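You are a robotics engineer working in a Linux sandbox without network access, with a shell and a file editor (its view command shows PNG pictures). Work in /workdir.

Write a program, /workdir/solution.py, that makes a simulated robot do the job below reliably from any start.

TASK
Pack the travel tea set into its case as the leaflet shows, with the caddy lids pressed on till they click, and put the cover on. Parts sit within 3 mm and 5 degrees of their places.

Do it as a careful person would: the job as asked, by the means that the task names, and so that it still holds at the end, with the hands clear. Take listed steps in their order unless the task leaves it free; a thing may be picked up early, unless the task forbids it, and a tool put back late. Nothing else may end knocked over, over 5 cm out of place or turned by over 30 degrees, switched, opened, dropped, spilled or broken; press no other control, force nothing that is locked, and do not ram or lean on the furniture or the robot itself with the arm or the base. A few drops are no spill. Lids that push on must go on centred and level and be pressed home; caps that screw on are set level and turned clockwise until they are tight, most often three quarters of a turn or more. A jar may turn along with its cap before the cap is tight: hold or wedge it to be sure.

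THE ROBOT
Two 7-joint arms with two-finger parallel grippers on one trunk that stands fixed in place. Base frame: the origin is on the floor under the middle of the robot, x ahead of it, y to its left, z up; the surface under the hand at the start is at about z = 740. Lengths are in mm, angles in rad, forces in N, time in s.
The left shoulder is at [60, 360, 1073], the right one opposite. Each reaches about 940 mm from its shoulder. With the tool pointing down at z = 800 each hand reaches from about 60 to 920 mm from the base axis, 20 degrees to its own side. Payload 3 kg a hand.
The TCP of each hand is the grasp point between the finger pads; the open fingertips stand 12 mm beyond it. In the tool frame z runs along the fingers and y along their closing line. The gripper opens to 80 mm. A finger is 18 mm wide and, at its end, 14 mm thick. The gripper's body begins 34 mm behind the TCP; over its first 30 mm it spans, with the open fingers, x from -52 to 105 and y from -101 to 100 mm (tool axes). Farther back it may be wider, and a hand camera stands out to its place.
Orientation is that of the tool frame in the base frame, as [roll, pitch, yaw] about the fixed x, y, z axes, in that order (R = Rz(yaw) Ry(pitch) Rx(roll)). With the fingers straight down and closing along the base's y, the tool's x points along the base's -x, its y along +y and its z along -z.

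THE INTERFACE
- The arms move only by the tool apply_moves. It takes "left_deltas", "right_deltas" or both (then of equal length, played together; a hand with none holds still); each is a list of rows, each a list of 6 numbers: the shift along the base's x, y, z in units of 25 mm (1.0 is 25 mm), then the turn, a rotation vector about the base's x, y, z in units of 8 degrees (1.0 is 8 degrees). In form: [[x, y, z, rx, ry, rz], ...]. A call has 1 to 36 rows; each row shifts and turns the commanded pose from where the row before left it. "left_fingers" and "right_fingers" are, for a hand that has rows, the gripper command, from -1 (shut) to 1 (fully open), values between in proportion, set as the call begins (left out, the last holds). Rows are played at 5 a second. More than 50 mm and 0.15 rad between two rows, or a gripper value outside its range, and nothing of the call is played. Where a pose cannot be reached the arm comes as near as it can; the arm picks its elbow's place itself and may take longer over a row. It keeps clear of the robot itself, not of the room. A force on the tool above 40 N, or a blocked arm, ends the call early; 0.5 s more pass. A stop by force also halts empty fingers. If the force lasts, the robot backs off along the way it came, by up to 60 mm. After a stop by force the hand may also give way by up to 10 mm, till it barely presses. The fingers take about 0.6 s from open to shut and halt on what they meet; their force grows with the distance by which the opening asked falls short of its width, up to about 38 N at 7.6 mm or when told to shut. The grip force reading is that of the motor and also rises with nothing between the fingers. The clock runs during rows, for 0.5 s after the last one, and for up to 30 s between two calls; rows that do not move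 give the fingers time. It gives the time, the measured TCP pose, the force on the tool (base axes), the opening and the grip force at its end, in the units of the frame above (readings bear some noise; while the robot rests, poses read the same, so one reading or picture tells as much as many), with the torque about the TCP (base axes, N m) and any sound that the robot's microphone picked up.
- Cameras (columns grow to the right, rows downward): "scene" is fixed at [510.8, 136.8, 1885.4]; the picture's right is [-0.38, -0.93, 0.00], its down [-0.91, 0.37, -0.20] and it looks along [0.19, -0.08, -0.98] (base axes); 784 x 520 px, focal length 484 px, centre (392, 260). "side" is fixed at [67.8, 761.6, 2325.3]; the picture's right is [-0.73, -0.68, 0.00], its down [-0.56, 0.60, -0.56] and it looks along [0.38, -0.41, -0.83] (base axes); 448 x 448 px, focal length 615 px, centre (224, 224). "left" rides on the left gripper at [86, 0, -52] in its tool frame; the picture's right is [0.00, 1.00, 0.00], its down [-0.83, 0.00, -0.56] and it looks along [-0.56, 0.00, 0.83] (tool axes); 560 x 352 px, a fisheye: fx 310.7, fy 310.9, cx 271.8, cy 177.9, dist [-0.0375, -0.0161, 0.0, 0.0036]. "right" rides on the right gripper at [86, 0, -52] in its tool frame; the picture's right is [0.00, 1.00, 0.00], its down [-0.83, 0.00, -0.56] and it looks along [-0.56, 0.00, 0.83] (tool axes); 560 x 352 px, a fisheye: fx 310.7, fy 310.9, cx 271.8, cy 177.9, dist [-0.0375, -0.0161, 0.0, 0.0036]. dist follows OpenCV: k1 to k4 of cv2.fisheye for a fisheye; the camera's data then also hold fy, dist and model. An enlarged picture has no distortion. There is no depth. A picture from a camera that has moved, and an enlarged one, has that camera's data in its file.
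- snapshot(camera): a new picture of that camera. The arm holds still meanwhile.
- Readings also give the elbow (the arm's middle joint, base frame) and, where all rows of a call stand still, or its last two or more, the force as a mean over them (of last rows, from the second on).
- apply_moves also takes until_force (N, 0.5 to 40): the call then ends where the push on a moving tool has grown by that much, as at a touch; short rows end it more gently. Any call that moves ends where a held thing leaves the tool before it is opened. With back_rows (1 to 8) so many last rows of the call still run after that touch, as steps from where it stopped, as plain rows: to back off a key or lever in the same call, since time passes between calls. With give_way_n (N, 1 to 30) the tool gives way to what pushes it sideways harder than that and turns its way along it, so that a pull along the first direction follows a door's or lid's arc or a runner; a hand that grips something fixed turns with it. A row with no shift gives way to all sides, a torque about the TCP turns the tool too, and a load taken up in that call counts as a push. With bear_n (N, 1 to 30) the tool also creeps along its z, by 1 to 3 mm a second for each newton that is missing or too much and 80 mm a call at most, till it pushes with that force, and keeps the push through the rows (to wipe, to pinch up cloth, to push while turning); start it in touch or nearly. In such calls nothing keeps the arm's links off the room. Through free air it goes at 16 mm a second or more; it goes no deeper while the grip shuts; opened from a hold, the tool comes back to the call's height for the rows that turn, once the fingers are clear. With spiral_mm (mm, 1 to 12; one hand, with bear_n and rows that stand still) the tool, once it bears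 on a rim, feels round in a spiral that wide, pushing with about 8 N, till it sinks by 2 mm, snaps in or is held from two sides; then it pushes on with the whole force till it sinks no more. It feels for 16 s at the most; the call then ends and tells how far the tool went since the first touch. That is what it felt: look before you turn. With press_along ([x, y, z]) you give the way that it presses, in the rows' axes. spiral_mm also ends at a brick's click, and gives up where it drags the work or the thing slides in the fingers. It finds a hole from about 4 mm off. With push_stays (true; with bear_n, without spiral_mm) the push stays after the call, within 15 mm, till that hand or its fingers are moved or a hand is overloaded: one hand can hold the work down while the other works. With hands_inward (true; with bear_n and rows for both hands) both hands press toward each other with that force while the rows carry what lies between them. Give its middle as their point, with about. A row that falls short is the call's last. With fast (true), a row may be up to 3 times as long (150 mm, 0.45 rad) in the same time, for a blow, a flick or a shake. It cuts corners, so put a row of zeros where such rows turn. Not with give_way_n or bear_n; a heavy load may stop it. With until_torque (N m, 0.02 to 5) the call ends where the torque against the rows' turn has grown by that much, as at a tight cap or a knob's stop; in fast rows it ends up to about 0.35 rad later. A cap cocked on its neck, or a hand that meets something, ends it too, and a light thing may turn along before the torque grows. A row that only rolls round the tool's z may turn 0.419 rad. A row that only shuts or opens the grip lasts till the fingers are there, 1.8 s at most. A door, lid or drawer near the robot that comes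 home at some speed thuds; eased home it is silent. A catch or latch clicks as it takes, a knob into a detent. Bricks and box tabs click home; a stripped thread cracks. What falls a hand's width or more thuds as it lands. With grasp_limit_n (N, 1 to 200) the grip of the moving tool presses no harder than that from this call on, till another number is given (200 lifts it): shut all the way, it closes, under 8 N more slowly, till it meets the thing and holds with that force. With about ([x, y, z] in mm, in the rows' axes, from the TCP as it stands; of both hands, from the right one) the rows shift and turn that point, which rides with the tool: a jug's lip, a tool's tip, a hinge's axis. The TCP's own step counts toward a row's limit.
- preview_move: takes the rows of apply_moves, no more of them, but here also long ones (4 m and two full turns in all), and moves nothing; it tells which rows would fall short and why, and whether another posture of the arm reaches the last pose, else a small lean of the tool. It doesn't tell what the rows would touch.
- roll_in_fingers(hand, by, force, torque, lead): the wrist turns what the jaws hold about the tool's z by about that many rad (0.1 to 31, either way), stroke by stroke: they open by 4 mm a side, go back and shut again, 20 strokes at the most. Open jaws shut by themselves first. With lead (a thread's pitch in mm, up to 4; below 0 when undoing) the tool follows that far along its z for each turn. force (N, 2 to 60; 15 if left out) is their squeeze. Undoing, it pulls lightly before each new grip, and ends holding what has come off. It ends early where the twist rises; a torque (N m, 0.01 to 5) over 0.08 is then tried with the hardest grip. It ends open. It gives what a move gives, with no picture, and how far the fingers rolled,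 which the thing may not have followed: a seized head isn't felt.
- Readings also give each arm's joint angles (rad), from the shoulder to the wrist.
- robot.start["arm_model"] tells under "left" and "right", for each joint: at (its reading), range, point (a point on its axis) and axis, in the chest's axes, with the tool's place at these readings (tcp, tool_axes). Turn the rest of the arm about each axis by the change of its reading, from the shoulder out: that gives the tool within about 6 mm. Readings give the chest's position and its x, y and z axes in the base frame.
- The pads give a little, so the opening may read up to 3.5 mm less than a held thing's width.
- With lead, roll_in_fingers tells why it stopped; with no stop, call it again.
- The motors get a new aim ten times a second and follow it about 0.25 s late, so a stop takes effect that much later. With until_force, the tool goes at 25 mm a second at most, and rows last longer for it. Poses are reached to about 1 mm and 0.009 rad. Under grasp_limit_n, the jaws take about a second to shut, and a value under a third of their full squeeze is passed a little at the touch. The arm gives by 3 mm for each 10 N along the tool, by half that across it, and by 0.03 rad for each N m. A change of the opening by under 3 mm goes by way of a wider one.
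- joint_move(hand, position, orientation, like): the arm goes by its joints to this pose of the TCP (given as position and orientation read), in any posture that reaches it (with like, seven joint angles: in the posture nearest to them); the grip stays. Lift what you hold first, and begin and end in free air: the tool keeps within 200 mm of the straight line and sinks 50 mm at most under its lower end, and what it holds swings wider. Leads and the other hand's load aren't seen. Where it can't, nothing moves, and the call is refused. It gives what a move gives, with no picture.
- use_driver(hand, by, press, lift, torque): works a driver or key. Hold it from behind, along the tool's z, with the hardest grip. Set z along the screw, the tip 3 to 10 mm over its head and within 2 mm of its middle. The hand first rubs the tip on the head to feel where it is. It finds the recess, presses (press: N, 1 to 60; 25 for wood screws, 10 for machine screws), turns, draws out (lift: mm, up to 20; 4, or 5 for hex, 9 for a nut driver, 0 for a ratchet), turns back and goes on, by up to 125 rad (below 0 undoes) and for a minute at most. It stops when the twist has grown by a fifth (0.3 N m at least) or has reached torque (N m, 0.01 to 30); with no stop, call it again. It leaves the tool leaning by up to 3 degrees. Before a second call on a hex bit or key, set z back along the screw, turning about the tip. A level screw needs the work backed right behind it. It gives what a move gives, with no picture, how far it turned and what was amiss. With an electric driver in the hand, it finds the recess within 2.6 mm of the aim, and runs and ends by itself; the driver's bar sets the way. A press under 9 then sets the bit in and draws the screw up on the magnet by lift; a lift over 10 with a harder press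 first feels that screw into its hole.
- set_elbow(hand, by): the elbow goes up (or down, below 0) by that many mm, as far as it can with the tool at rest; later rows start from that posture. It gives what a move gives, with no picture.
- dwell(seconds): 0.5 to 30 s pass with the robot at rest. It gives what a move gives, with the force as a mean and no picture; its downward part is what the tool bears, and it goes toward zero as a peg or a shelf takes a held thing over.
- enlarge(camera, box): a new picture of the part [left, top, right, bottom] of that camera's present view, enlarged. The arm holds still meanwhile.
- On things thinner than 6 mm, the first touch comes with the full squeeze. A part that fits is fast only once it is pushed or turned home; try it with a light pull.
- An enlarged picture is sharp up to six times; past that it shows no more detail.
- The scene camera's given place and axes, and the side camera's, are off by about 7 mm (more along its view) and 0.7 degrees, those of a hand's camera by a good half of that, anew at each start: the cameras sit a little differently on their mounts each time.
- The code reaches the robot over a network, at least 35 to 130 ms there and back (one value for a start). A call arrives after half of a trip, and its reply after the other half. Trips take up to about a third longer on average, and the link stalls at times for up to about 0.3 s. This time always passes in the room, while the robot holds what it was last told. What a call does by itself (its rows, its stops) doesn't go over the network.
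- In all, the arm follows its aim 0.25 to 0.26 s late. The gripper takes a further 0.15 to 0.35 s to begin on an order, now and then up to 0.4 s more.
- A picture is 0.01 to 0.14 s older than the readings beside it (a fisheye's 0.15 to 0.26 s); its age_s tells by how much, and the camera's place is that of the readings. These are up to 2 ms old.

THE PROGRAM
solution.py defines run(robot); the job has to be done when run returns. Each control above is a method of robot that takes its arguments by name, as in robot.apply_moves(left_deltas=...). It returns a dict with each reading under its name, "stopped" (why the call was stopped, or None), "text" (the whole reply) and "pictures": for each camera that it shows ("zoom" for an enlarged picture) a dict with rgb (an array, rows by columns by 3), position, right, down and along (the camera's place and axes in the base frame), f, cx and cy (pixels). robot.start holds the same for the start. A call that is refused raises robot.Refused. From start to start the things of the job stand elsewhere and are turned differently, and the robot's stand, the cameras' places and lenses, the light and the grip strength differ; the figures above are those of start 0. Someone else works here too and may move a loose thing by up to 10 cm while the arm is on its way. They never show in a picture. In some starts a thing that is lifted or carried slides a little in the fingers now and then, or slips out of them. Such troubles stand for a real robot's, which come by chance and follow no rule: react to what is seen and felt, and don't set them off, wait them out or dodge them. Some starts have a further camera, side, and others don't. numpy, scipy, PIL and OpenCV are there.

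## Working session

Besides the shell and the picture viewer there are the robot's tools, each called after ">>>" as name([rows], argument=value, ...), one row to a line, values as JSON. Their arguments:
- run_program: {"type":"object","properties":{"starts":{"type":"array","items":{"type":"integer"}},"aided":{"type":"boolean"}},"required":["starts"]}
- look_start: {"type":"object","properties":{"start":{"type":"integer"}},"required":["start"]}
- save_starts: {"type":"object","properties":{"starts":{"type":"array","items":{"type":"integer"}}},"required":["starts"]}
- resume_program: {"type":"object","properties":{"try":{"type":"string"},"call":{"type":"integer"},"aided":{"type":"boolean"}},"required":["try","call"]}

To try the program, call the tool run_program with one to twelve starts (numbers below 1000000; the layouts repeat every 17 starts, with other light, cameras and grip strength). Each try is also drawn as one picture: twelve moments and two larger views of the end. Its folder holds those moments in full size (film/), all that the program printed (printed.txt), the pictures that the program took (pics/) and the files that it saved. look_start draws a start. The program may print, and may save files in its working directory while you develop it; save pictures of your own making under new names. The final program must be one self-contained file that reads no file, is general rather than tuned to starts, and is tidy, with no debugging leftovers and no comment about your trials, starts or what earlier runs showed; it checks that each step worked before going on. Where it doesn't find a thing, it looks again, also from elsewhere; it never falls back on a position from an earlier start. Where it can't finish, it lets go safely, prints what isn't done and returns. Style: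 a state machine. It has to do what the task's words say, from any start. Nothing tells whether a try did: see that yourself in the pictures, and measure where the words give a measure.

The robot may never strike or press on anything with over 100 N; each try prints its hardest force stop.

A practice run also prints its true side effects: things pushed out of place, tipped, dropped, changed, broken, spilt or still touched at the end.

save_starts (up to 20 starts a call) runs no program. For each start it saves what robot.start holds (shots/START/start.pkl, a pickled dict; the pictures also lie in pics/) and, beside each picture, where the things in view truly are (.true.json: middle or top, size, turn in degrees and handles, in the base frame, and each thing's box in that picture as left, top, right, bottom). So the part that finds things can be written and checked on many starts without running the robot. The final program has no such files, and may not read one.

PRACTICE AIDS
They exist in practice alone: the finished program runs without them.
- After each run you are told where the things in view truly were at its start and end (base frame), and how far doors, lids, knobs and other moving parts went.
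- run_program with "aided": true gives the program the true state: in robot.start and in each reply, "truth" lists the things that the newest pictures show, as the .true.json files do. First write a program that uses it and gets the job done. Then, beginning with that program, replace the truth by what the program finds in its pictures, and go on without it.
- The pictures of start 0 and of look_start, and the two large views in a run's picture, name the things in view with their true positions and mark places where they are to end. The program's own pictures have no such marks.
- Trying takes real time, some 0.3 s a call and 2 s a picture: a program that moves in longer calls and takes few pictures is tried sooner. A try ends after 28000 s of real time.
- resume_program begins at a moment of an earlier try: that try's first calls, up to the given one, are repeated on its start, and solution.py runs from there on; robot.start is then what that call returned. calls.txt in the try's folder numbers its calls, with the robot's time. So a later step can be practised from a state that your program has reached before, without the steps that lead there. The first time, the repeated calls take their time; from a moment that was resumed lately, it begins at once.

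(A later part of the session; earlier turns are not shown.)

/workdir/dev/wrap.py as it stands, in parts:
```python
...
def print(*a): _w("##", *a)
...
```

```bash
cd /workdir && for d in runs/009* runs/01[0-3]*; do if grep -q "not where it was" $d/log.txt; then echo == $d; grep -B6 -A9 "not where it was" $d/log.txt | grep -E "^  f[0-9]+_approach|^## |m0\.[0-9]+(;|$)" | cut -c1-420 | head -4; fi; done 2>/dev/null | head -30; python - <<'E'
import pickle,glob,numpy as np,json
for f in sorted(glob.glob('/workdir/runs/013_start2/*.json')+glob.glob('/workdir/runs/013_start2/*.txt')): print(f)
E
sed -n 1,22p runs/017_start21/log.txt | cut -c1-150
```

```text
== runs/009_start0
  teapot [ 946.  -303.5  739.3] -47 m0.78; pitcher [ 817.7 -369.3  739.3] -96 m0.85; scoop [ 681.8 -456.6  739.3] 1 m0.90; strainer [ 793.1 -504.9  739.3] 0 m0.91; cover [925.6 249.5 739.3] 90 m0.67; cup [757.  342.6 739.3] 0 m0.85; cup [748.4 248.4 739.3] 0 m0.83; cup [637.9 334.8 739.3] 0 m0.83; cup [771.2 140.9 739.3] 0 m0.83; cup [675.8 155.5 739.3] 0 m0.82; infuser [ 936.4 -440.   739.3] 0 m0.76; cup [667.3 231.
  f001_approach_scoop c35 ok=False m0.90 at[ 681.8 -456.6  739.3] yaw1.11 lean0.0 moved[0. 0. 0.] [0. 0. 0.]
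## approach: the scoop is not where it was
  teapot [ 946.  -303.5  739.3] -47 m0.78; pitcher [ 817.6 -369.3  739.3] -96 m0.85; scoop [ 742.  -417.2  739.3] 7 m0.90; cover [925.6 249.5 739.3] 90 m0.68; strainer [ 793.1 -504.9  739.3] 0 m0.91; cup [757.  342.6 739.3] 0 m0.84; cup [771.2 140.9 739.3] 0 m0.84; cup [637.9 334.8 739.3] 0 m0.83; cup [748.4 248.4 739.3] 0 m0.83; cup [675.8 155.5 739.3] 0 m0.82; infuser [ 936.4 -439.9  739.3] 0 m0.77; cup [667.3 231.
== runs/009_start2
## red caddy [1.6 0.4 1.5] 0.7 75.0 0.87
  f052_approach_caddy_lid c230 ok=False m0.48 at[ 644.  -243.   738.6] yaw0.00 lean0.0 moved[0. 0. 0.] [0. 0. 0.]
## approach: the caddy lid is not where it was
  teapot [ 940.3 -233.4  738.6] -76 m0.81; cover [911.  264.  738.6] 91 m0.72; pitcher [ 808.2 -341.1  738.6] -95 m0.80; strainer [ 825.6 -442.5  738.6] 0 m0.92; infuser [ 906.2 -393.2  738.6] 0 m0.82; teapot lid [ 828.7 -248.2  738.6] 0 m0.82; caddy lid [ 644.5 -243.   738.6] -0 m0.60; caddy lid [ 645.4 -373.   738.6] -0 m0.52
== runs/011_start0
## lid of the red caddy [-0.8 -1.4 -0.5] 1.7 150.0 0.82
  f056_approach_pitcher c227 ok=False m0.86 at[ 818.3 -364.4  739.7] yaw92.29 lean0.0 moved[0. 0. 0.] [0. 0. 0.]
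## approach: the pitcher is not where it was
  strainer [ 793.9 -505.2  739.7] -0 m0.88; teapot [ 946.4 -303.2  739.7] -47 m0.75; cover [925.2 249.7 739.7] 90 m0.65; infuser [ 936.9 -439.6  739.7] -0 m0.80; pitcher [ 829.7 -419.6  739.7] -92 m0.84; teapot lid [ 812.4 -279.9  739.7] 0 m0.77
== runs/011_start2
## lower cup 1 [-2.1 -0.7  1.6] 0.4 82.7 0.77
  f011_approach_cup c74 ok=False m0.71 at[675.5 241.2 738.6] yaw-0.00 lean0.0 moved[0. 0. 0.] [0. 0. 0.]
## approach: the cup is not where it was
  cover [911.  264.  738.6] 91 m0.69; strainer [ 825.2 -442.7  738.6] 0 m0.85; teapot [ 940.  -233.4  738.6] -76 m0.81; pitcher [ 807.8 -341.   738.6] -94 m0.84; infuser [ 905.8 -393.1  738.6] -0 m0.82; caddy lid [ 645.9 -372.5  738.6] 0 m0.76; teapot lid [ 828.3 -248.1  738.6] 0 m0.79; red caddy [ 718.6 -263.8  738.6] 0 m0.63; cup [751.  326.5 738.6] -0 m0.74; cup [763.3 254.5 738.6] -0 m0.72; caddy lid [ 644.1 -241
== runs/013_start0
  f091_approach_cover c304 ok=False m0.66 at[925.1 249.6 740.2] yaw90.02 lean0.0 moved[0. 0. 0.] [0. 0. 0.]
## approach: the cover is not where it was
  cover [1005.8  238.8  740.2] 90 m0.67
## choose: no way to take the cover
/workdir/runs/013_start2/calls.txt
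/workdir/runs/013_start2/log.txt
/workdir/runs/013_start2/printed.txt
/workdir/runs/013_start2/texts.txt
CALIBRATE 
  c1 t2.9 l n11 d[-200.   264.6   12.2] -> [ 410.   429.6 1032.2] ytl[-0.  -0.1 -0.1] F[ 0.1  0.  -0.5] w80.1 g0.1 {'left_fingers': 1.0}  
  c2 t4.7 r n6 d[ -75.7 -137.7  -47.4] -> [ 409.7 -429.3 1032. ] ytl[-0.  -0.1  0.1] F[ 0.3 -0.1 -0.4] w80.0 g0.1 {'right_fingers': 1.0}  
  c4 t11.4 l n20 d[ 280.3 -497.6  -88.5] -> [690.9 -68.3 945. ] ytl[10.5 -7.9  0.1] F[0.6 0.7 0.3] w80.1 g0.1 {'left_fingers': 1.0}  
  c6 t15.3 l n16 d[ 19.2  30.1 -10.2] -> [709.3 -37.2 934.4] ytl[-39.7  -0.1 -22.2] F[ 0.5 -0.3  0.1] w80.1 g0.0 {'left_fingers': 1.0}  
  c8 t18.2 l n11 d[49.  57.3  0.4] -> [758.   19.3 934.7] ytl[-39.3  -0.2  21.9] F[ 0.1  0.  -0.6] w80.1 g0.1 {'left_fingers': 1.0}  
  c10 t22.5 l n18 d[22.4  1.5 -0.5] -> [781.8  21.2 934.9] ytl[-119.6    0.3   14.1] F[ 0.2 -0.3  0.4] w80.1 g0.0 {'left_fingers': 1.0}  
  c12 t27.2 l n20 d[  1.7 -72.  -14.1] -> [782.3 -50.1 920. ] ytl[-189.4   17.7    0.1] F[ 0.  -0.3 -0.1] w80.1 g0.0 {'left_fingers': 1.0}  
  c14 t39.0 l n36 d[  -1.4  104.9 -124.2] -> [780.8  56.2 796. ] ytl[-23.2   0.2  -0. ] F[-0.5 -0.5  0.4] w0.0 g19.9 {'left_fingers': -1.0}  
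  c15 t41.9 l n16 d[  0.1  -1.4 -14.2] -> [782.   53.3 788.3] ytl[-23.2   0.1  -0. ] F[ 0.2 -0.2  0.4] w0.0 g20.0 {'until_force': 4.0} STOP row 11 (le
  c16 t49.4 l n20 d[-372.   376.8  244.7] -> [ 408.4  432.7 1032.5] ytl[-0.1 -0.4  0.1] F[-0.4  0.7  0.6] w79.8 g0.1 {'left_fingers': 1.0}  
  c17 t53.6 r n18 d[283.2 402.  -88.2] -> [692.9 -26.8 944. ] ytl[-17.1  -7.8   0. ] F[ 0.1  0.6 -1.3] w80.0 g0.0 {'right_fingers': 1.0}  
  c19 t57.5 r n16 d[ 57.  -95.9  -8.9] -> [ 750.3 -122.7  935.1] ytl[ 32.8  -0.1 -22. ] F[-0.1 -0.7  0.1] w80.0 g0.0 {'right_fingers': 1.0}  
  c21 t60.3 r n11 d[-41.4  63.6  -0. ] -> [709.8 -58.6 935.3] ytl[32.7  0.  21.8] F[-0.4  0.   0. ] w80.0 g0.0 {'right_fingers': 1.0}  
  c23 t65.4 r n22 d[ 62.  -67.5  -0.8] -> [ 771.5 -127.2  934.6] ytl[112.8  -0.1 -13.7] F[-0.1 -0.8 -0.4] w80.0 g0.1 {'right_fingers': 1.0}  
  c25 t70.1 r n20 d[ 11.8  71.9 -13.5] -> [782.8 -55.6 919.6] ytl[182.9  18.    0.2] F[-0.2  0.7  0.1] w80.0 g0.0 {'right_fingers': 1.0}  
## calibrate: the right camera's views of the case do not agree
RECOVER 
CALIBRATE 
  c27 t79.7 r n34 d[-372.8 -374.3  113.4] -> [ 410.1 -429.9 1033.9] ytl[-0.3 -0.  -0.4] F[0.1 0.3 0.2] w80.0 g0.1 {'right_fingers': 1.0}  
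  c29 t86.5 l n20 d[ 281.5 -500.7  -88.2] -> [691.5 -70.4 945.8] ytl[10.8 -8.  -0.2] F[-0.4 -0.2 -0.8] w79.8 g0.0 {'left_fingers': 1.0}  
  c31 t90.4 l n16 d[ 18.6  32.2 -10.7] -> [709.6 -37.4 934.1] ytl[-39.7  -0.  -21.8] F[ 0.6  0.6 -0.5] w79.8 g0.1 {'left_fingers': 1.0}  
```

View /workdir/runs/013_start2/film.png

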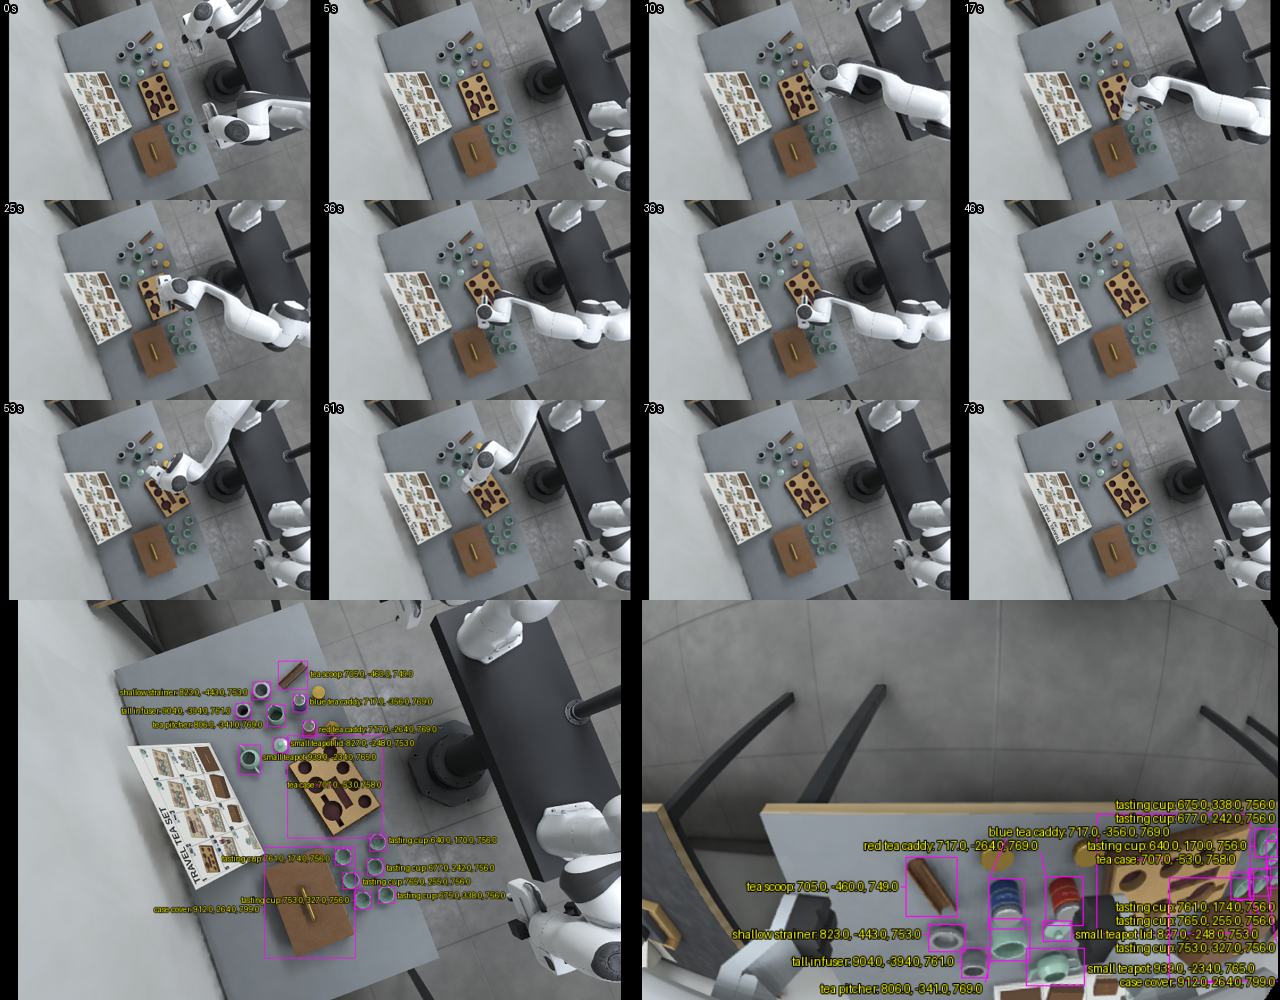

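```bash
cd /workdir && ls && wc -l src/*.py && cat mk.sh && cat src/f_job.py
```

```text
__pycache__
dev
mk.sh
pics
runs
shots
solution.py
src
start0
tmp
  423 src/a_shapes.py
  214 src/b_vision.py
  140 src/c_search.py
  219 src/d_robot.py
  165 src/e_plan.py
  574 src/f_job.py
 1735 total
#!/bin/bash
cd /workdir; cat src/*.py ${1:+dev/$1.py} ${2:+dev/$2.py} > solution.py; python -m py_compile solution.py && wc -l solution.py


# ---------------------------------------------------------------- the job

TABLE = 740.0       # about; it is measured by touch
FINGERTIP = np.array([0.0, 0.0, 12.0])
BARE_CORK = (-110.0, 5.0, CASE_TOP)
TOLERANCE = (3.0, 5 * DEG)
MOST_TROUBLES = 6   # in a row, with nothing packed in between


@dataclass(eq=False)
class Slot:
    """A place in the case, as the leaflet shows it."""
    step: int
    name: str
    kind: Kind
    place: tuple            # x, y and z in the case's frame
    host: "Slot" = None     # the slot whose thing it rests on
    play: float = 0.0       # how far off its host's middle it may be set
    thing: Thing = None     # what has been packed there
    corrections: int = 0    # how often it was set anew


def leaflet_slots():
    """The places in the order in which they are filled."""
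    def pocket(step, name, kind, key):
        return Slot(step, name, kind, (*POCKETS[key][:2], POCKET_FLOOR))

    def on(step, name, kind, host, height, play=0.0):
        return Slot(step, name, kind, tuple(np.add(host.place, UP * height)), host, play)

    cups = [pocket(3, f"lower cup {i}", CUP, f"cup {i}") for i in (1, 2, 3)]
    blue, red = pocket(5, "blue caddy", BLUE_CADDY, "blue"), pocket(5, "red caddy", RED_CADDY, "red")
    pitcher, teapot = pocket(7, "pitcher", PITCHER, "pitcher"), pocket(7, "teapot", TEAPOT, "teapot")
    infuser = on(8, "infuser", INFUSER, teapot, 15.5, 0.7)
    return [Slot(2, "scoop", SCOOP, (np.mean(SCOOP_SLOT[:2]), np.mean(SCOOP_SLOT[2:]), SLOT_FLOOR)), *cups,
            *(on(4, f"upper cup {i}", CUP, cup, 9.0, 1.0) for i, cup in enumerate(cups, 1)), blue, red,
            *(on(6, f"lid of the {tin.name}", CADDY_LID, tin, 50.0) for tin in (blue, red)), pitcher, teapot,
            on(8, "strainer", STRAINER, pitcher, 40.0, 0.6), infuser,
            on(9, "teapot lid", TEAPOT_LID, infuser, 37.5, 0.7), Slot(10, "cover", COVER, (0, 0, CASE_RIM))]


class State(Enum):
    CALIBRATE = auto()
    SURVEY = auto()
    CHOOSE = auto()
    APPROACH = auto()
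    GRASP = auto()
    TUG = auto()
    DRAG = auto()
    CARRY = auto()
    SEAT = auto()
    RELEASE = auto()
    PRESS = auto()
    VERIFY = auto()
    INSPECT = auto()
    RECOVER = auto()
    PUT_BACK = auto()
    FINISH = auto()
    DONE = auto()


def surroundings(point, radius, height):
    return np.vstack([circle(*point[:2], point[2] + z, radius, radius / 3)[0] for z in (0, height)])


class Job:
    """The state machine. Each state is a method that returns the next state, or raises Trouble."""

    def __init__(self, robot):
        self.rig, self.slots, self.table = Rig(robot), leaflet_slots(), TABLE
        self.case, self.loose, self.table_top = None, [], None
        self.slot = self.plan = self.held = None
        self.troubles, self.clicked, self.inspected = 0, False, False

    def run(self, state=State.CALIBRATE):
        while state is not State.DONE:
            try:
                state = getattr(self, state.name.lower())()
            except (Trouble, self.rig.robot.Refused) as trouble:
                print(f"{state.name.lower()}: {trouble}")
                self.troubles += 1
                if state is State.FINISH:
                    state = State.DONE
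                else:
                    state = State.RECOVER if self.troubles <= MOST_TROUBLES else State.FINISH
        left = [slot.name for slot in self.slots if not slot.thing or self.misfit(slot, slot.thing) > 1]
        print("Not done: " + ", ".join(left) if left else "The tea set is packed and the cover is on.")

    # ---- what is where

    @property
    def arm(self):
        return self.plan.arm

    @property
    def idle_arm(self):
        return next(arm for arm in self.rig.arms if arm is not self.arm)

    def open_slots(self):
        return [slot for slot in self.slots if not slot.thing]

    def packed(self):
        return [slot.thing for slot in self.slots if slot.thing]

    def others(self, *but):
        return [thing for thing in [self.case, *self.packed(), *self.loose] if thing and thing not in but]

    def missing(self):
        wanted = [slot.kind for slot in self.open_slots()]
        for thing in self.loose:
            wanted.remove(thing.kind)
        return wanted

    def is_holding(self):
        return bool(self.held) and -6 < self.arm.width - self.held.kind.width < 3.5

    def misfit(self, slot, thing):
        """How far the thing is from the slot's place, as a share of what is allowed."""
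        miss = inverse(self.case.pose @ upright(*slot.place)) @ thing.pose
        turn = abs(wrap(yaw_of(miss), thing.kind.period)) if thing.kind.period else 0.0
        return max(norm(miss[:3, 3]) / TOLERANCE[0], max(lean_of(miss), turn) / TOLERANCE[1])

    def goal(self, slot):
        """The slot's place, or the nearest to it that its host allows."""
        goal = self.case.pose @ upright(*slot.place)
        if slot.host and slot.host.thing:
            aside = (carry(slot.host.thing.pose, UP * slot.host.kind.height) - goal[:3, 3]) * (1, 1, 0)
            goal = shifted(goal, unit(aside) * max(norm(aside) - slot.play, 0))
        return goal

    def destination(self):
        """The held thing's goal, turned as planned."""
        if not self.slot:
            return self.plan.goal
        goal = self.goal(self.slot)
        spin = yaw_of(self.plan.goal) - yaw_of(goal)
        period = self.held.kind.period
        return goal @ upright(0, 0, 0, spin - wrap(spin, period) if period else spin)

    def place(self, thing, pose):
        """Notes a thing's new pose; the case takes its contents along."""
        if thing is self.case:
            for content in self.packed():
                content.pose = pose @ inverse(thing.pose) @ content.pose
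        thing.pose = pose

    def refit(self, thing, views, reach=4.0, give=np.inf):
        """Fits a thing anew near its known pose. Returns whether it is there.

        It keeps its height and its lean, unless the pictures put them off by more than give (mm or 1.5 degrees each).
        """
        others = self.others(thing)
        near, far = Thing(thing.kind, thing.pose), Thing(thing.kind, thing.pose)
        slide(far, views[0], others, reach, max(0.5, reach / 8))
        best = near if fit(near, views, others) > fit(far, views, others) - 0.02 else far
        free = Thing(thing.kind, best.pose)
        if fit(free, views, others, FREE, (3.0, 2.0, 1.2, 0.7, 0.5)) < 0.45 and best.match < 0.45:
            return False
        change = difference(free.pose, best.pose)
        self.last_change = (change, best.match, free.match)
        if max(abs(change[2]), norm(change[3:5]) / (1.5 * DEG)) > give and free.match > best.match + 0.03 * give:
            best = free
        self.place(thing, best.pose)
        thing.match = best.match
        return True

    def find_case_again(self, search):
        """Follows the case if it has been moved."""
        if self.refit(self.case, [search.view], 8.0):
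            return
        for guess in search.guesses(CASE):
            turn = wrap(yaw_of(guess) - yaw_of(self.case.pose), np.pi)
            self.place(self.case, upright(*guess[:3, 3], yaw_of(self.case.pose) + turn))
            moved = Thing(CASE, self.case.pose)
            search.settle(moved, self.packed())
            self.place(self.case, moved.pose)
            if self.refit(self.case, [search.view]):
                return
        raise Trouble("the case is not in sight")

    # ---- plans

    def planner(self, thing, others=None):
        return Planner(self.rig.arms, thing, others or self.others(thing), self.table)

    def spots(self, thing):
        """Upright poses on the table, those first that are near the thing and near a shoulder."""
        def effort(spot):
            return norm(spot - thing.position) + min(norm(spot[:2] - arm.shoulder[:2]) for arm in self.rig.arms) / 2

        places = [spot for spot in workspace_grid(self.table, 25.0).reshape(-1, 3)
                  if cv2.pointPolygonTest(self.table_top, tuple(spot[:2]), True) > 0]
        turns = np.array([0, -25, 25, -50, 50] if thing.kind.period else [0]) * DEG
        return [upright(*spot, yaw_of(thing.pose) + turn) for spot in sorted(places, key=effort) for turn in turns]

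    def candidates(self, slot):
        goal = self.goal(slot)[:3, 3]
        return sorted((thing for thing in self.loose if thing.kind is slot.kind), key=lambda t: norm(t.position - goal))

    def early_plan(self):
        """A move of the teapot, if the tall caddies, once in the case, would bar the way to it."""
        slot = next(slot for slot in self.slots if slot.kind is TEAPOT)
        earlier = [s for s in self.slots[:self.slots.index(slot)] if not s.thing]
        teapot, goal = self.candidates(slot)[0], self.goal(slot)
        staying = [thing for thing in self.others(teapot) if thing not in self.loose
                   or all(thing.kind is not s.kind for s in earlier)]
        later = self.planner(teapot, staying + [Thing(s.kind, self.goal(s)) for s in earlier])
        late = later.direct(goal) or later.by_way_of(self.spots(teapot), goal)
        if late and late.cost < 16:
            return None
        early = self.planner(teapot).by_way_of(self.spots(teapot), goal, later)
        return early if early and (not late or early.cost < late.cost - 2) else None

    def clearing_plan(self, thing):
        """A move that takes the thing's nearest neighbour out of the way."""
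        for other in sorted(self.loose, key=lambda other: norm(other.position - thing.position)):
            if other is not thing and other.kind is not COVER and norm(other.position - thing.position) < 190:
                goal = self.goal(next(slot for slot in self.open_slots() if slot.kind is other.kind))
                spots = [spot for spot in self.spots(other) if norm(spot[:3, 3] - thing.position) > 210]
                plan = self.planner(other).by_way_of(spots, goal)
                if plan:
                    return plan
        return None

    def drag_plan(self, cover):
        """A pull on the cover's top that brings its handle within reach."""
        arm = min(self.rig.arms, key=lambda arm: norm(arm.shoulder - cover.position))
        inward = (arm.shoulder - cover.position) * (1, 1, 0)
        axes = tool_axes(arm.bearing(cover.position), -26 * DEG)
        tool = make_pose(cover.position + 74 * unit(inward) + UP * COVER_TOP - axes @ FINGERTIP, axes)
        if norm(inward) < 880 or not arm.reaches(tool):
            return None
        goal = shifted(cover.pose, inward - 850 * unit(inward))
        return Plan(arm, cover, goal, inverse(cover.pose) @ tool, 0.0, Manner.DRAG, 0.0)

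    # ---- moves and looks

    def travel(self, arm, target, opening=None):
        """Up, across and down to the target, high enough for the hand and what it holds."""
        held = self.held if self.plan and arm is self.arm else None
        relief = Relief(self.others(held), self.table)
        points = hand_points(arm.width if held else FULL_OPENING)
        if held:
            points = np.vstack([points, carry(inverse(self.plan.grasp), held.kind.skin)])
        stops, path = arm.way(arm.pose, target, bool(held) and held.kind is COVER)
        level = (path[:, 2, 3] + relief.rise(path, points, 16)).max() + 12
        stops = [shifted(stop, UP * max(level - stop[2, 3], 0)) for stop in stops]
        arm.move(*stops, target, opening=opening, stride=32.0 if held else 46.0, rest=2)

    def park(self, *arms):
        for arm in arms:
            if norm(arm.pose[:3, 3] - arm.home()[:3, 3]) > 20:
                arm.swing(arm.home(), opening=FULL_OPENING, rest=0)

    def let_go(self):
        """Opens the fingers a little and draws them straight up."""
        arm, thing = self.arm, self.plan.thing
        arm.grip(max(arm.width, thing.kind.width) + thing.kind.spread)
        self.held = None
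        arm.move(self.over(thing, arm.pose, 45), stride=20.0, rest=2)

    def over(self, thing, pose, clearance):
        """The tool pose raised until the TCP stands that far over the thing's top."""
        return shifted(pose, UP * (thing.skin()[:, 2].max() + clearance - pose[2, 3]))

    def raised(self, goal, margin, clearance):
        """The tool pose at which the held thing hangs that far over all that is within the margin of its goal."""
        rise = Relief(self.others(self.held), self.table).rise(goal, self.held.kind.skin, margin)
        return shifted(goal, UP * (rise + clearance)) @ self.plan.grasp

    def look_around(self, point, radius, height):
        return self.rig.look(self.arm.name, surroundings(point, radius, height))

    def watch_case(self):
        """A view of the case, and of the cover over it, from the idle hand."""
        arm, middle = self.idle_arm, self.case.position + UP * 50
        viewpoint = arm.viewpoint(middle, 420.0, tool_axes(-arm.side * 45 * DEG, -15 * DEG))
        if norm(viewpoint[:3, 3] - arm.pose[:3, 3]) > 15:
            arm.swing(viewpoint, opening=FULL_OPENING, rest=2)
        return self.rig.look(arm.name, surroundings(self.case.position, 175.0, 170.0))

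    def views_of_case(self, arm, case, stands):
        """Pictures of the case; a stand is the hand's turn, tilt and lean, its aim aside and its distance."""
        views = []
        for turn, tilt, lean, aside, distance in stands:
            axes = tool_axes(arm.bearing(case.position) - arm.side * turn * DEG, tilt * DEG, lean * DEG)
            pose = arm.viewpoint(case.position + UP * CASE_TOP + aside * axes[:, 1] * (1, 1, 0), distance, axes)
            if arm.reaches(pose, 15):
                arm.swing(pose, opening=FULL_OPENING, rest=2)
                views.append(self.rig.look(arm.name, case.middle + 1.2 * (case.skin() - case.middle)))
        return views

    def touch_cork(self, arm, case):
        """The height of the table, from a touch on the case's cork."""
        point = carry(case.pose, np.array(BARE_CORK))
        pose = make_pose(point + UP * (FINGERTIP[2] + 8), tool_axes(arm.bearing(point)))
        arm.move(shifted(arm.drawn_in(pose, 760), UP * 130), shifted(pose, UP * 90), pose, opening=0.0)
        touched = arm.play([shifted(pose, -UP * 14)], 1.3, until_force=4.0)
        height = carry(arm.pose, FINGERTIP)[2] - CASE_TOP
        if not touched or abs(height - case.position[2]) > 5:
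            raise Trouble("the cork is not where it was seen")
        return height

    def look_for_missing(self):
        """Searches the table from the hands' cameras for what the scene camera did not show."""
        for arm in self.rig.arms:
            for target in np.array([(760, 360, 0), (880, 130, 0)]) * (1, arm.side, 0) + UP * self.table:
                if self.missing():
                    arm.swing(arm.viewpoint(target, 380.0, tool_axes(arm.bearing(target), 15 * DEG)), rest=2)
                    view = self.rig.look(arm.name, surroundings(target, 230.0, 60.0))
                    self.loose += Search(view, self.table).find(self.missing(), self.others())
            self.park(arm)

    # ---- the states

    def calibrate(self):
        """Finds the case, and on it the table's height and the corrections of the cameras' mounts."""
        self.park(*self.rig.arms)
        scene = View(self.rig.call("snapshot", camera="scene")["pictures"]["scene"], self.rig.mounts["scene"])
        guesses = Search(scene, self.table).guesses(CASE)
        if not guesses:
            raise Trouble("the case is not in sight")
        case, mounts = Thing(CASE, guesses[0]), self.rig.mounts
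        for arm in self.rig.arms:
            views = self.views_of_case(arm, case, ((-40, -8, 0, 0, 280), (10, 0, -22, -110, 270), (10, 0, 22, 110, 270),
                                                   (90, 0, 14 * arm.side, 0, 260), (160, 18, 0, 0, 230)))
            for height_is_known in (False, True) if arm is self.rig.arms[0] else (True,):
                slack = [30, 30, 1e-6 if height_is_known else 5, 1e-6, 1e-6, 0.1]
                mount, misfit = calibrate(views, case, [], mounts[arm.name], slack)
                if misfit > 0.6 or len(views) < 3:
                    raise Trouble(f"the {arm.name} camera's views of the case do not agree")
                if not height_is_known:
                    self.table = case.pose[2, 3] = self.touch_cork(arm, case)
            mounts[arm.name] = mount
            self.park(arm)
        view = self.rig.panorama(case.middle + 1.3 * (case.skin() - case.middle))
        mounts["scene"], misfit = calibrate([view], case, [], mounts["scene"], np.full(6, 1e-6))
        if misfit > 1.0:
            raise Trouble("the scene camera's view of the case does not agree")
        self.case = case
        return State.SURVEY

    def survey(self):
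        """Finds the case and every thing that is still to be packed."""
        self.park(*self.rig.arms)
        search = Search(self.rig.panorama(workspace_grid(self.table, 20.0).reshape(-1, 3)), self.table)
        self.loose = []
        self.find_case_again(search)
        self.loose = search.find(self.missing(), self.others())
        self.look_for_missing()
        if self.table_top is None:
            self.table_top = cv2.convexHull(np.float32([thing.position[:2] for thing in self.others()]))
        if self.missing():
            raise Trouble("not found: " + ", ".join(kind.name for kind in self.missing()))
        return State.CHOOSE

    def choose(self):
        """Plans the easiest move of the leaflet's next step, or else a move that makes way for it."""
        waiting, self.slot, self.plan = self.open_slots(), None, None
        if not waiting:
            return State.FINISH
        if waiting[0].kind is COVER and not self.inspected:
            return State.INSPECT
        due = list({slot.kind: slot for slot in reversed(waiting) if slot.step == waiting[0].step}.values())[::-1]
        pairs = [(thing, slot) for slot in due for thing in self.candidates(slot)[:2]]
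        astray = [(thing, slot) for thing, slot in pairs if overlaps(thing, [self.case])]
        if waiting[0].kind is BLUE_CADDY and len(due) == 2 and not astray:
            self.plan = self.early_plan()
            if self.plan:
                return State.APPROACH
        pairs = astray or pairs
        options = [(self.planner(thing).direct(self.goal(slot)), slot) for thing, slot in pairs]
        options = [option for option in options if option[0]]
        thing, slot = pairs[0]
        if thing.kind is COVER:
            options = options or [(self.drag_plan(thing), None)]
        elif all(plan.cost > 12 for plan, _ in options):
            detour = self.planner(thing).by_way_of(self.spots(thing), self.goal(slot))
            options.append((detour or (None if options else self.clearing_plan(thing)), None))
        options = [option for option in options if option[0]]
        if not options:
            raise Trouble(f"no way to take the {slot.name}")
        self.plan, self.slot = min(options, key=lambda option: option[0].cost)
        return State.APPROACH

    def approach(self):
        """Hovers over the thing and measures where it is."""
        arm, thing = self.arm, self.plan.thing
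        self.park(self.idle_arm)
        self.travel(arm, self.over(thing, thing.pose @ self.plan.grasp, 45), self.plan.opening)
        view, before = self.look_around(thing.position, thing.kind.radius + 20, thing.kind.height), thing.pose
        if thing.kind in (TEAPOT, PITCHER):
            swivel(thing, view, self.others(thing), np.r_[-12:13:3, 168:193:3] * DEG, 5, 1.0)
        if not self.refit(thing, [view], 8.0):
            raise Trouble(f"the {thing.kind.name} is not where it was")
        if abs(difference(thing.pose, before)[5]) > 8 * DEG:
            return State.CHOOSE
        return State.DRAG if self.plan.manner is Manner.DRAG else State.GRASP

    def grasp(self):
        """Comes down round the thing and shuts the fingers."""
        arm, thing, plan = self.arm, self.plan.thing, self.plan
        pick = thing.pose @ plan.grasp
        above = self.over(thing, pick, 16)
        arm.move(above)
        arm.trim(above, tolerance=0.8, tries=2)
        if arm.play([pick], 8.0, until_force=7.0):
            raise Trouble(f"the fingers met something beside the {thing.kind.name}")
        arm.trim(pick, tolerance=0.8, tries=2)
        plan.pick, plan.grasp = arm.pose, inverse(thing.pose) @ arm.pose
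        arm.grip(0.0, 6, grasp_limit_n=thing.kind.squeeze)
        if not (-6 if plan.manner is Manner.LIFT else -16) < arm.width - thing.kind.width < 3.5:
            raise Trouble(f"the fingers closed to {arm.width:.0f} mm on the {thing.kind.name}")
        self.held = thing
        return State.CARRY if plan.manner is Manner.LIFT else State.TUG

    def tug(self):
        """Slides a thing that the fingers reach only by its near side."""
        arm, thing = self.arm, self.held
        stopped = arm.play([shifted(self.plan.goal, UP) @ self.plan.grasp], 6.0, until_force=12.0)
        moved = arm.pose @ inverse(self.plan.grasp)
        thing.pose = upright(*moved[:2, 3], self.table, yaw_of(moved))
        if stopped:
            self.let_go()
            raise Trouble(f"the {thing.kind.name} did not slide freely")
        return State.RELEASE

    def drag(self):
        """Presses the shut fingers on the cover's top and draws it nearer."""
        arm, cover = self.arm, self.plan.thing
        touch, pull = cover.pose @ self.plan.grasp, self.plan.goal[:3, 3] - cover.position
        arm.move(shifted(touch, UP * 16))
        if not arm.play([shifted(touch, -UP * 4)], 3.0, until_force=4.0):
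            raise Trouble("the cover's top is not where it was seen")
        count = int(norm(pull) / 5) + 1
        arm.apply([np.r_[pull / count, 0, 0, 0] / ROW_UNITS] * count, bear_n=14.0, press_along=[0, 0, -1])
        arm.move(shifted(arm.pose, UP * 60))
        self.troubles += 1
        return State.SURVEY

    def carry(self):
        """Brings the thing over its place, and measures both."""
        arm, thing, goal = self.arm, self.held, self.destination()
        self.travel(arm, self.raised(goal, 30, 20) if thing.kind is COVER else self.raised(goal, 8, 14))
        height = arm.pose[2, 3] - goal[2, 3] + 10
        view = self.watch_case() if thing.kind is COVER else self.look_around(goal[:3, 3], 85.0, height)
        self.plan.attempts += 1
        thing.pose = arm.pose @ inverse(self.plan.grasp)
        if not self.is_holding() or not self.refit(thing, [view], 4.0, 0.0 if thing.kind is COVER else 1.2):
            raise Trouble(f"the {thing.kind.name} is not in the fingers as it was")
        self.plan.grasp = inverse(thing.pose) @ arm.pose
        if self.slot and not self.refit(self.case, [view]):
            raise Trouble("the case is not where it was")
        if self.slot and self.slot.host:
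            self.refit(self.slot.host.thing, [view], 2.0)
        return State.SEAT

    def seat(self):
        """Lowers the thing until it sits; on a rim, it feels for the opening."""
        arm, thing, goal = self.arm, self.held, self.destination()
        foot = inverse(self.plan.grasp)[:3, 3]

        def short():
            return carry(arm.pose, foot)[2] - goal[2, 3]

        def lower(to):
            return arm.play([shifted(arm.pose, UP * (to - short()))], 5.0, until_force=6.0)

        if arm.play([self.raised(goal, 3, 3)], 16.0, until_force=8.0):
            raise Trouble(f"the {thing.kind.name} met something over its place")
        arm.trim(self.raised(goal, 3, 3), foot, turn=(0.25 if thing.kind is COVER else 0.9) * DEG)
        if self.slot and self.slot.play and not lower(3.0):
            arm.trim(shifted(goal, UP * 3) @ self.plan.grasp, foot, turn=2 * DEG, tries=2)
        lower(-2.5)
        self.clicked = bool(self.rig.readings["heard"])
        allowed = 6.5 if thing.kind is CADDY_LID else 2.2
        if short() > allowed and self.slot:
            print("spiral at", round(short(), 1))
            arm.apply(np.zeros((2, 6)), bear_n=9.0, spiral_mm=3.0, press_along=[0, 0, -1])
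            self.clicked = bool(self.rig.readings["heard"])
        print(self.slot and self.slot.name, "short", round(short(), 1))
        if short() > allowed:
            raise Trouble(f"the {thing.kind.name} stopped {short():.0f} mm short of its place")
        thing.pose = goal
        return State.RELEASE

    def release(self):
        self.let_go()
        return State.PRESS if self.slot and self.slot.kind is CADDY_LID and not self.clicked else State.VERIFY

    def press(self):
        """Presses a caddy lid home with the shut fingers."""
        arm, lid = self.arm, self.plan.thing
        home = make_pose(carry(lid.pose, UP * lid.kind.height) + FINGERTIP, tool_axes(arm.split(arm.pose)[3]))
        arm.move(shifted(home, UP * 14), opening=0.0, rest=3)
        arm.trim(shifted(home, UP * 14), FINGERTIP, 0.7)
        arm.play([shifted(arm.pose, -UP * 29)], 2.0, until_force=36.0)
        clicked, left = self.rig.readings["heard"], arm.pose[2, 3] - home[2, 3]
        print("press", clicked, round(left, 1))
        arm.move(shifted(home, UP * 45), opening=60.0, rest=2)
        if not clicked and left > 2.0:
            raise Trouble("the caddy lid did not click")
        return State.VERIFY

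    def verify(self):
        """Looks whether the thing sits in its place; one that is off stays loose and is set anew."""
        thing, slot = self.plan.thing, self.slot
        view = self.watch_case() if thing.kind is COVER else self.look_around(thing.position, 75.0, thing.kind.height)
        if slot and thing.kind is not COVER:
            self.refit(self.case, [view])
        if not self.refit(thing, [view], 4.0 if self.plan.manner is Manner.LIFT else 12.0, 2.0):
            raise Trouble(f"the {thing.kind.name} is not where it was put")
        if not slot:
            return State.CHOOSE
        miss = inverse(self.case.pose @ upright(*slot.place)) @ thing.pose
        print(slot.name, miss[:3, 3].round(1), round(lean_of(miss) / DEG, 1), round(yaw_of(miss) / DEG, 1), round(thing.match, 2))
        if self.misfit(slot, thing) > (1.0 if thing.kind in (CADDY_LID, COVER) else 0.8) and slot.corrections < 2:
            print("correct", slot.name)
            slot.corrections += 1
        else:
            self.loose.remove(thing)
            slot.thing, self.troubles = thing, 0
        return State.CHOOSE

    def inspect(self):
        """Looks over the contents before the cover hides them; what has left its place is packed again."""
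        arm, hosts = self.rig.arms[0], [slot.host for slot in self.slots]
        self.park(*self.rig.arms[1:])
        views = self.views_of_case(arm, self.case, ((160, 18, 0, 0, 240), (10, 0, 0, 0, 270)))
        if not self.refit(self.case, views):
            raise Trouble("the case is not where it was")
        self.inspected = True
        for slot in self.slots:
            if slot.thing and slot not in hosts:
                there = self.refit(slot.thing, views, 3.0, 2.0)
                print("inspect", slot.name, there, round(slot.thing.match, 2), round(self.misfit(slot, slot.thing), 2))
                if not there or self.misfit(slot, slot.thing) > 1 and slot.corrections < 2:
                    self.loose += [slot.thing] if there else []
                    slot.thing, self.inspected = None, False
                    slot.corrections += 1
        if self.missing():
            raise Trouble("not in the case: " + ", ".join(kind.name for kind in self.missing()))
        return State.CHOOSE

    def recover(self):
        """Tries once more to seat what is still held, or else puts it back; frees an empty hand."""
        if self.is_holding():
            return State.CARRY if self.plan.attempts < 2 and self.troubles < MOST_TROUBLES else State.PUT_BACK
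        self.held = None
        for arm in self.rig.arms:
            if arm.pose[2, 3] < HIGH - 20:
                arm.move(shifted(arm.pose, UP * 60), stride=20.0)
        return State.SURVEY if self.case else State.CALIBRATE

    def put_back(self):
        """Sets the held thing down where it was taken."""
        self.travel(self.arm, shifted(self.plan.pick, UP * 25))
        self.arm.play([shifted(self.plan.pick, -UP * 4)], 5.0, until_force=6.0)
        self.held.pose = self.arm.pose @ inverse(self.plan.grasp)
        self.let_go()
        return State.SURVEY

    def finish(self):
        """Leaves the hands empty and clear."""
        if self.is_holding():
            self.put_back()
        self.park(*self.rig.arms)
        return State.DONE


def run(robot):
    Job(robot).run()
```

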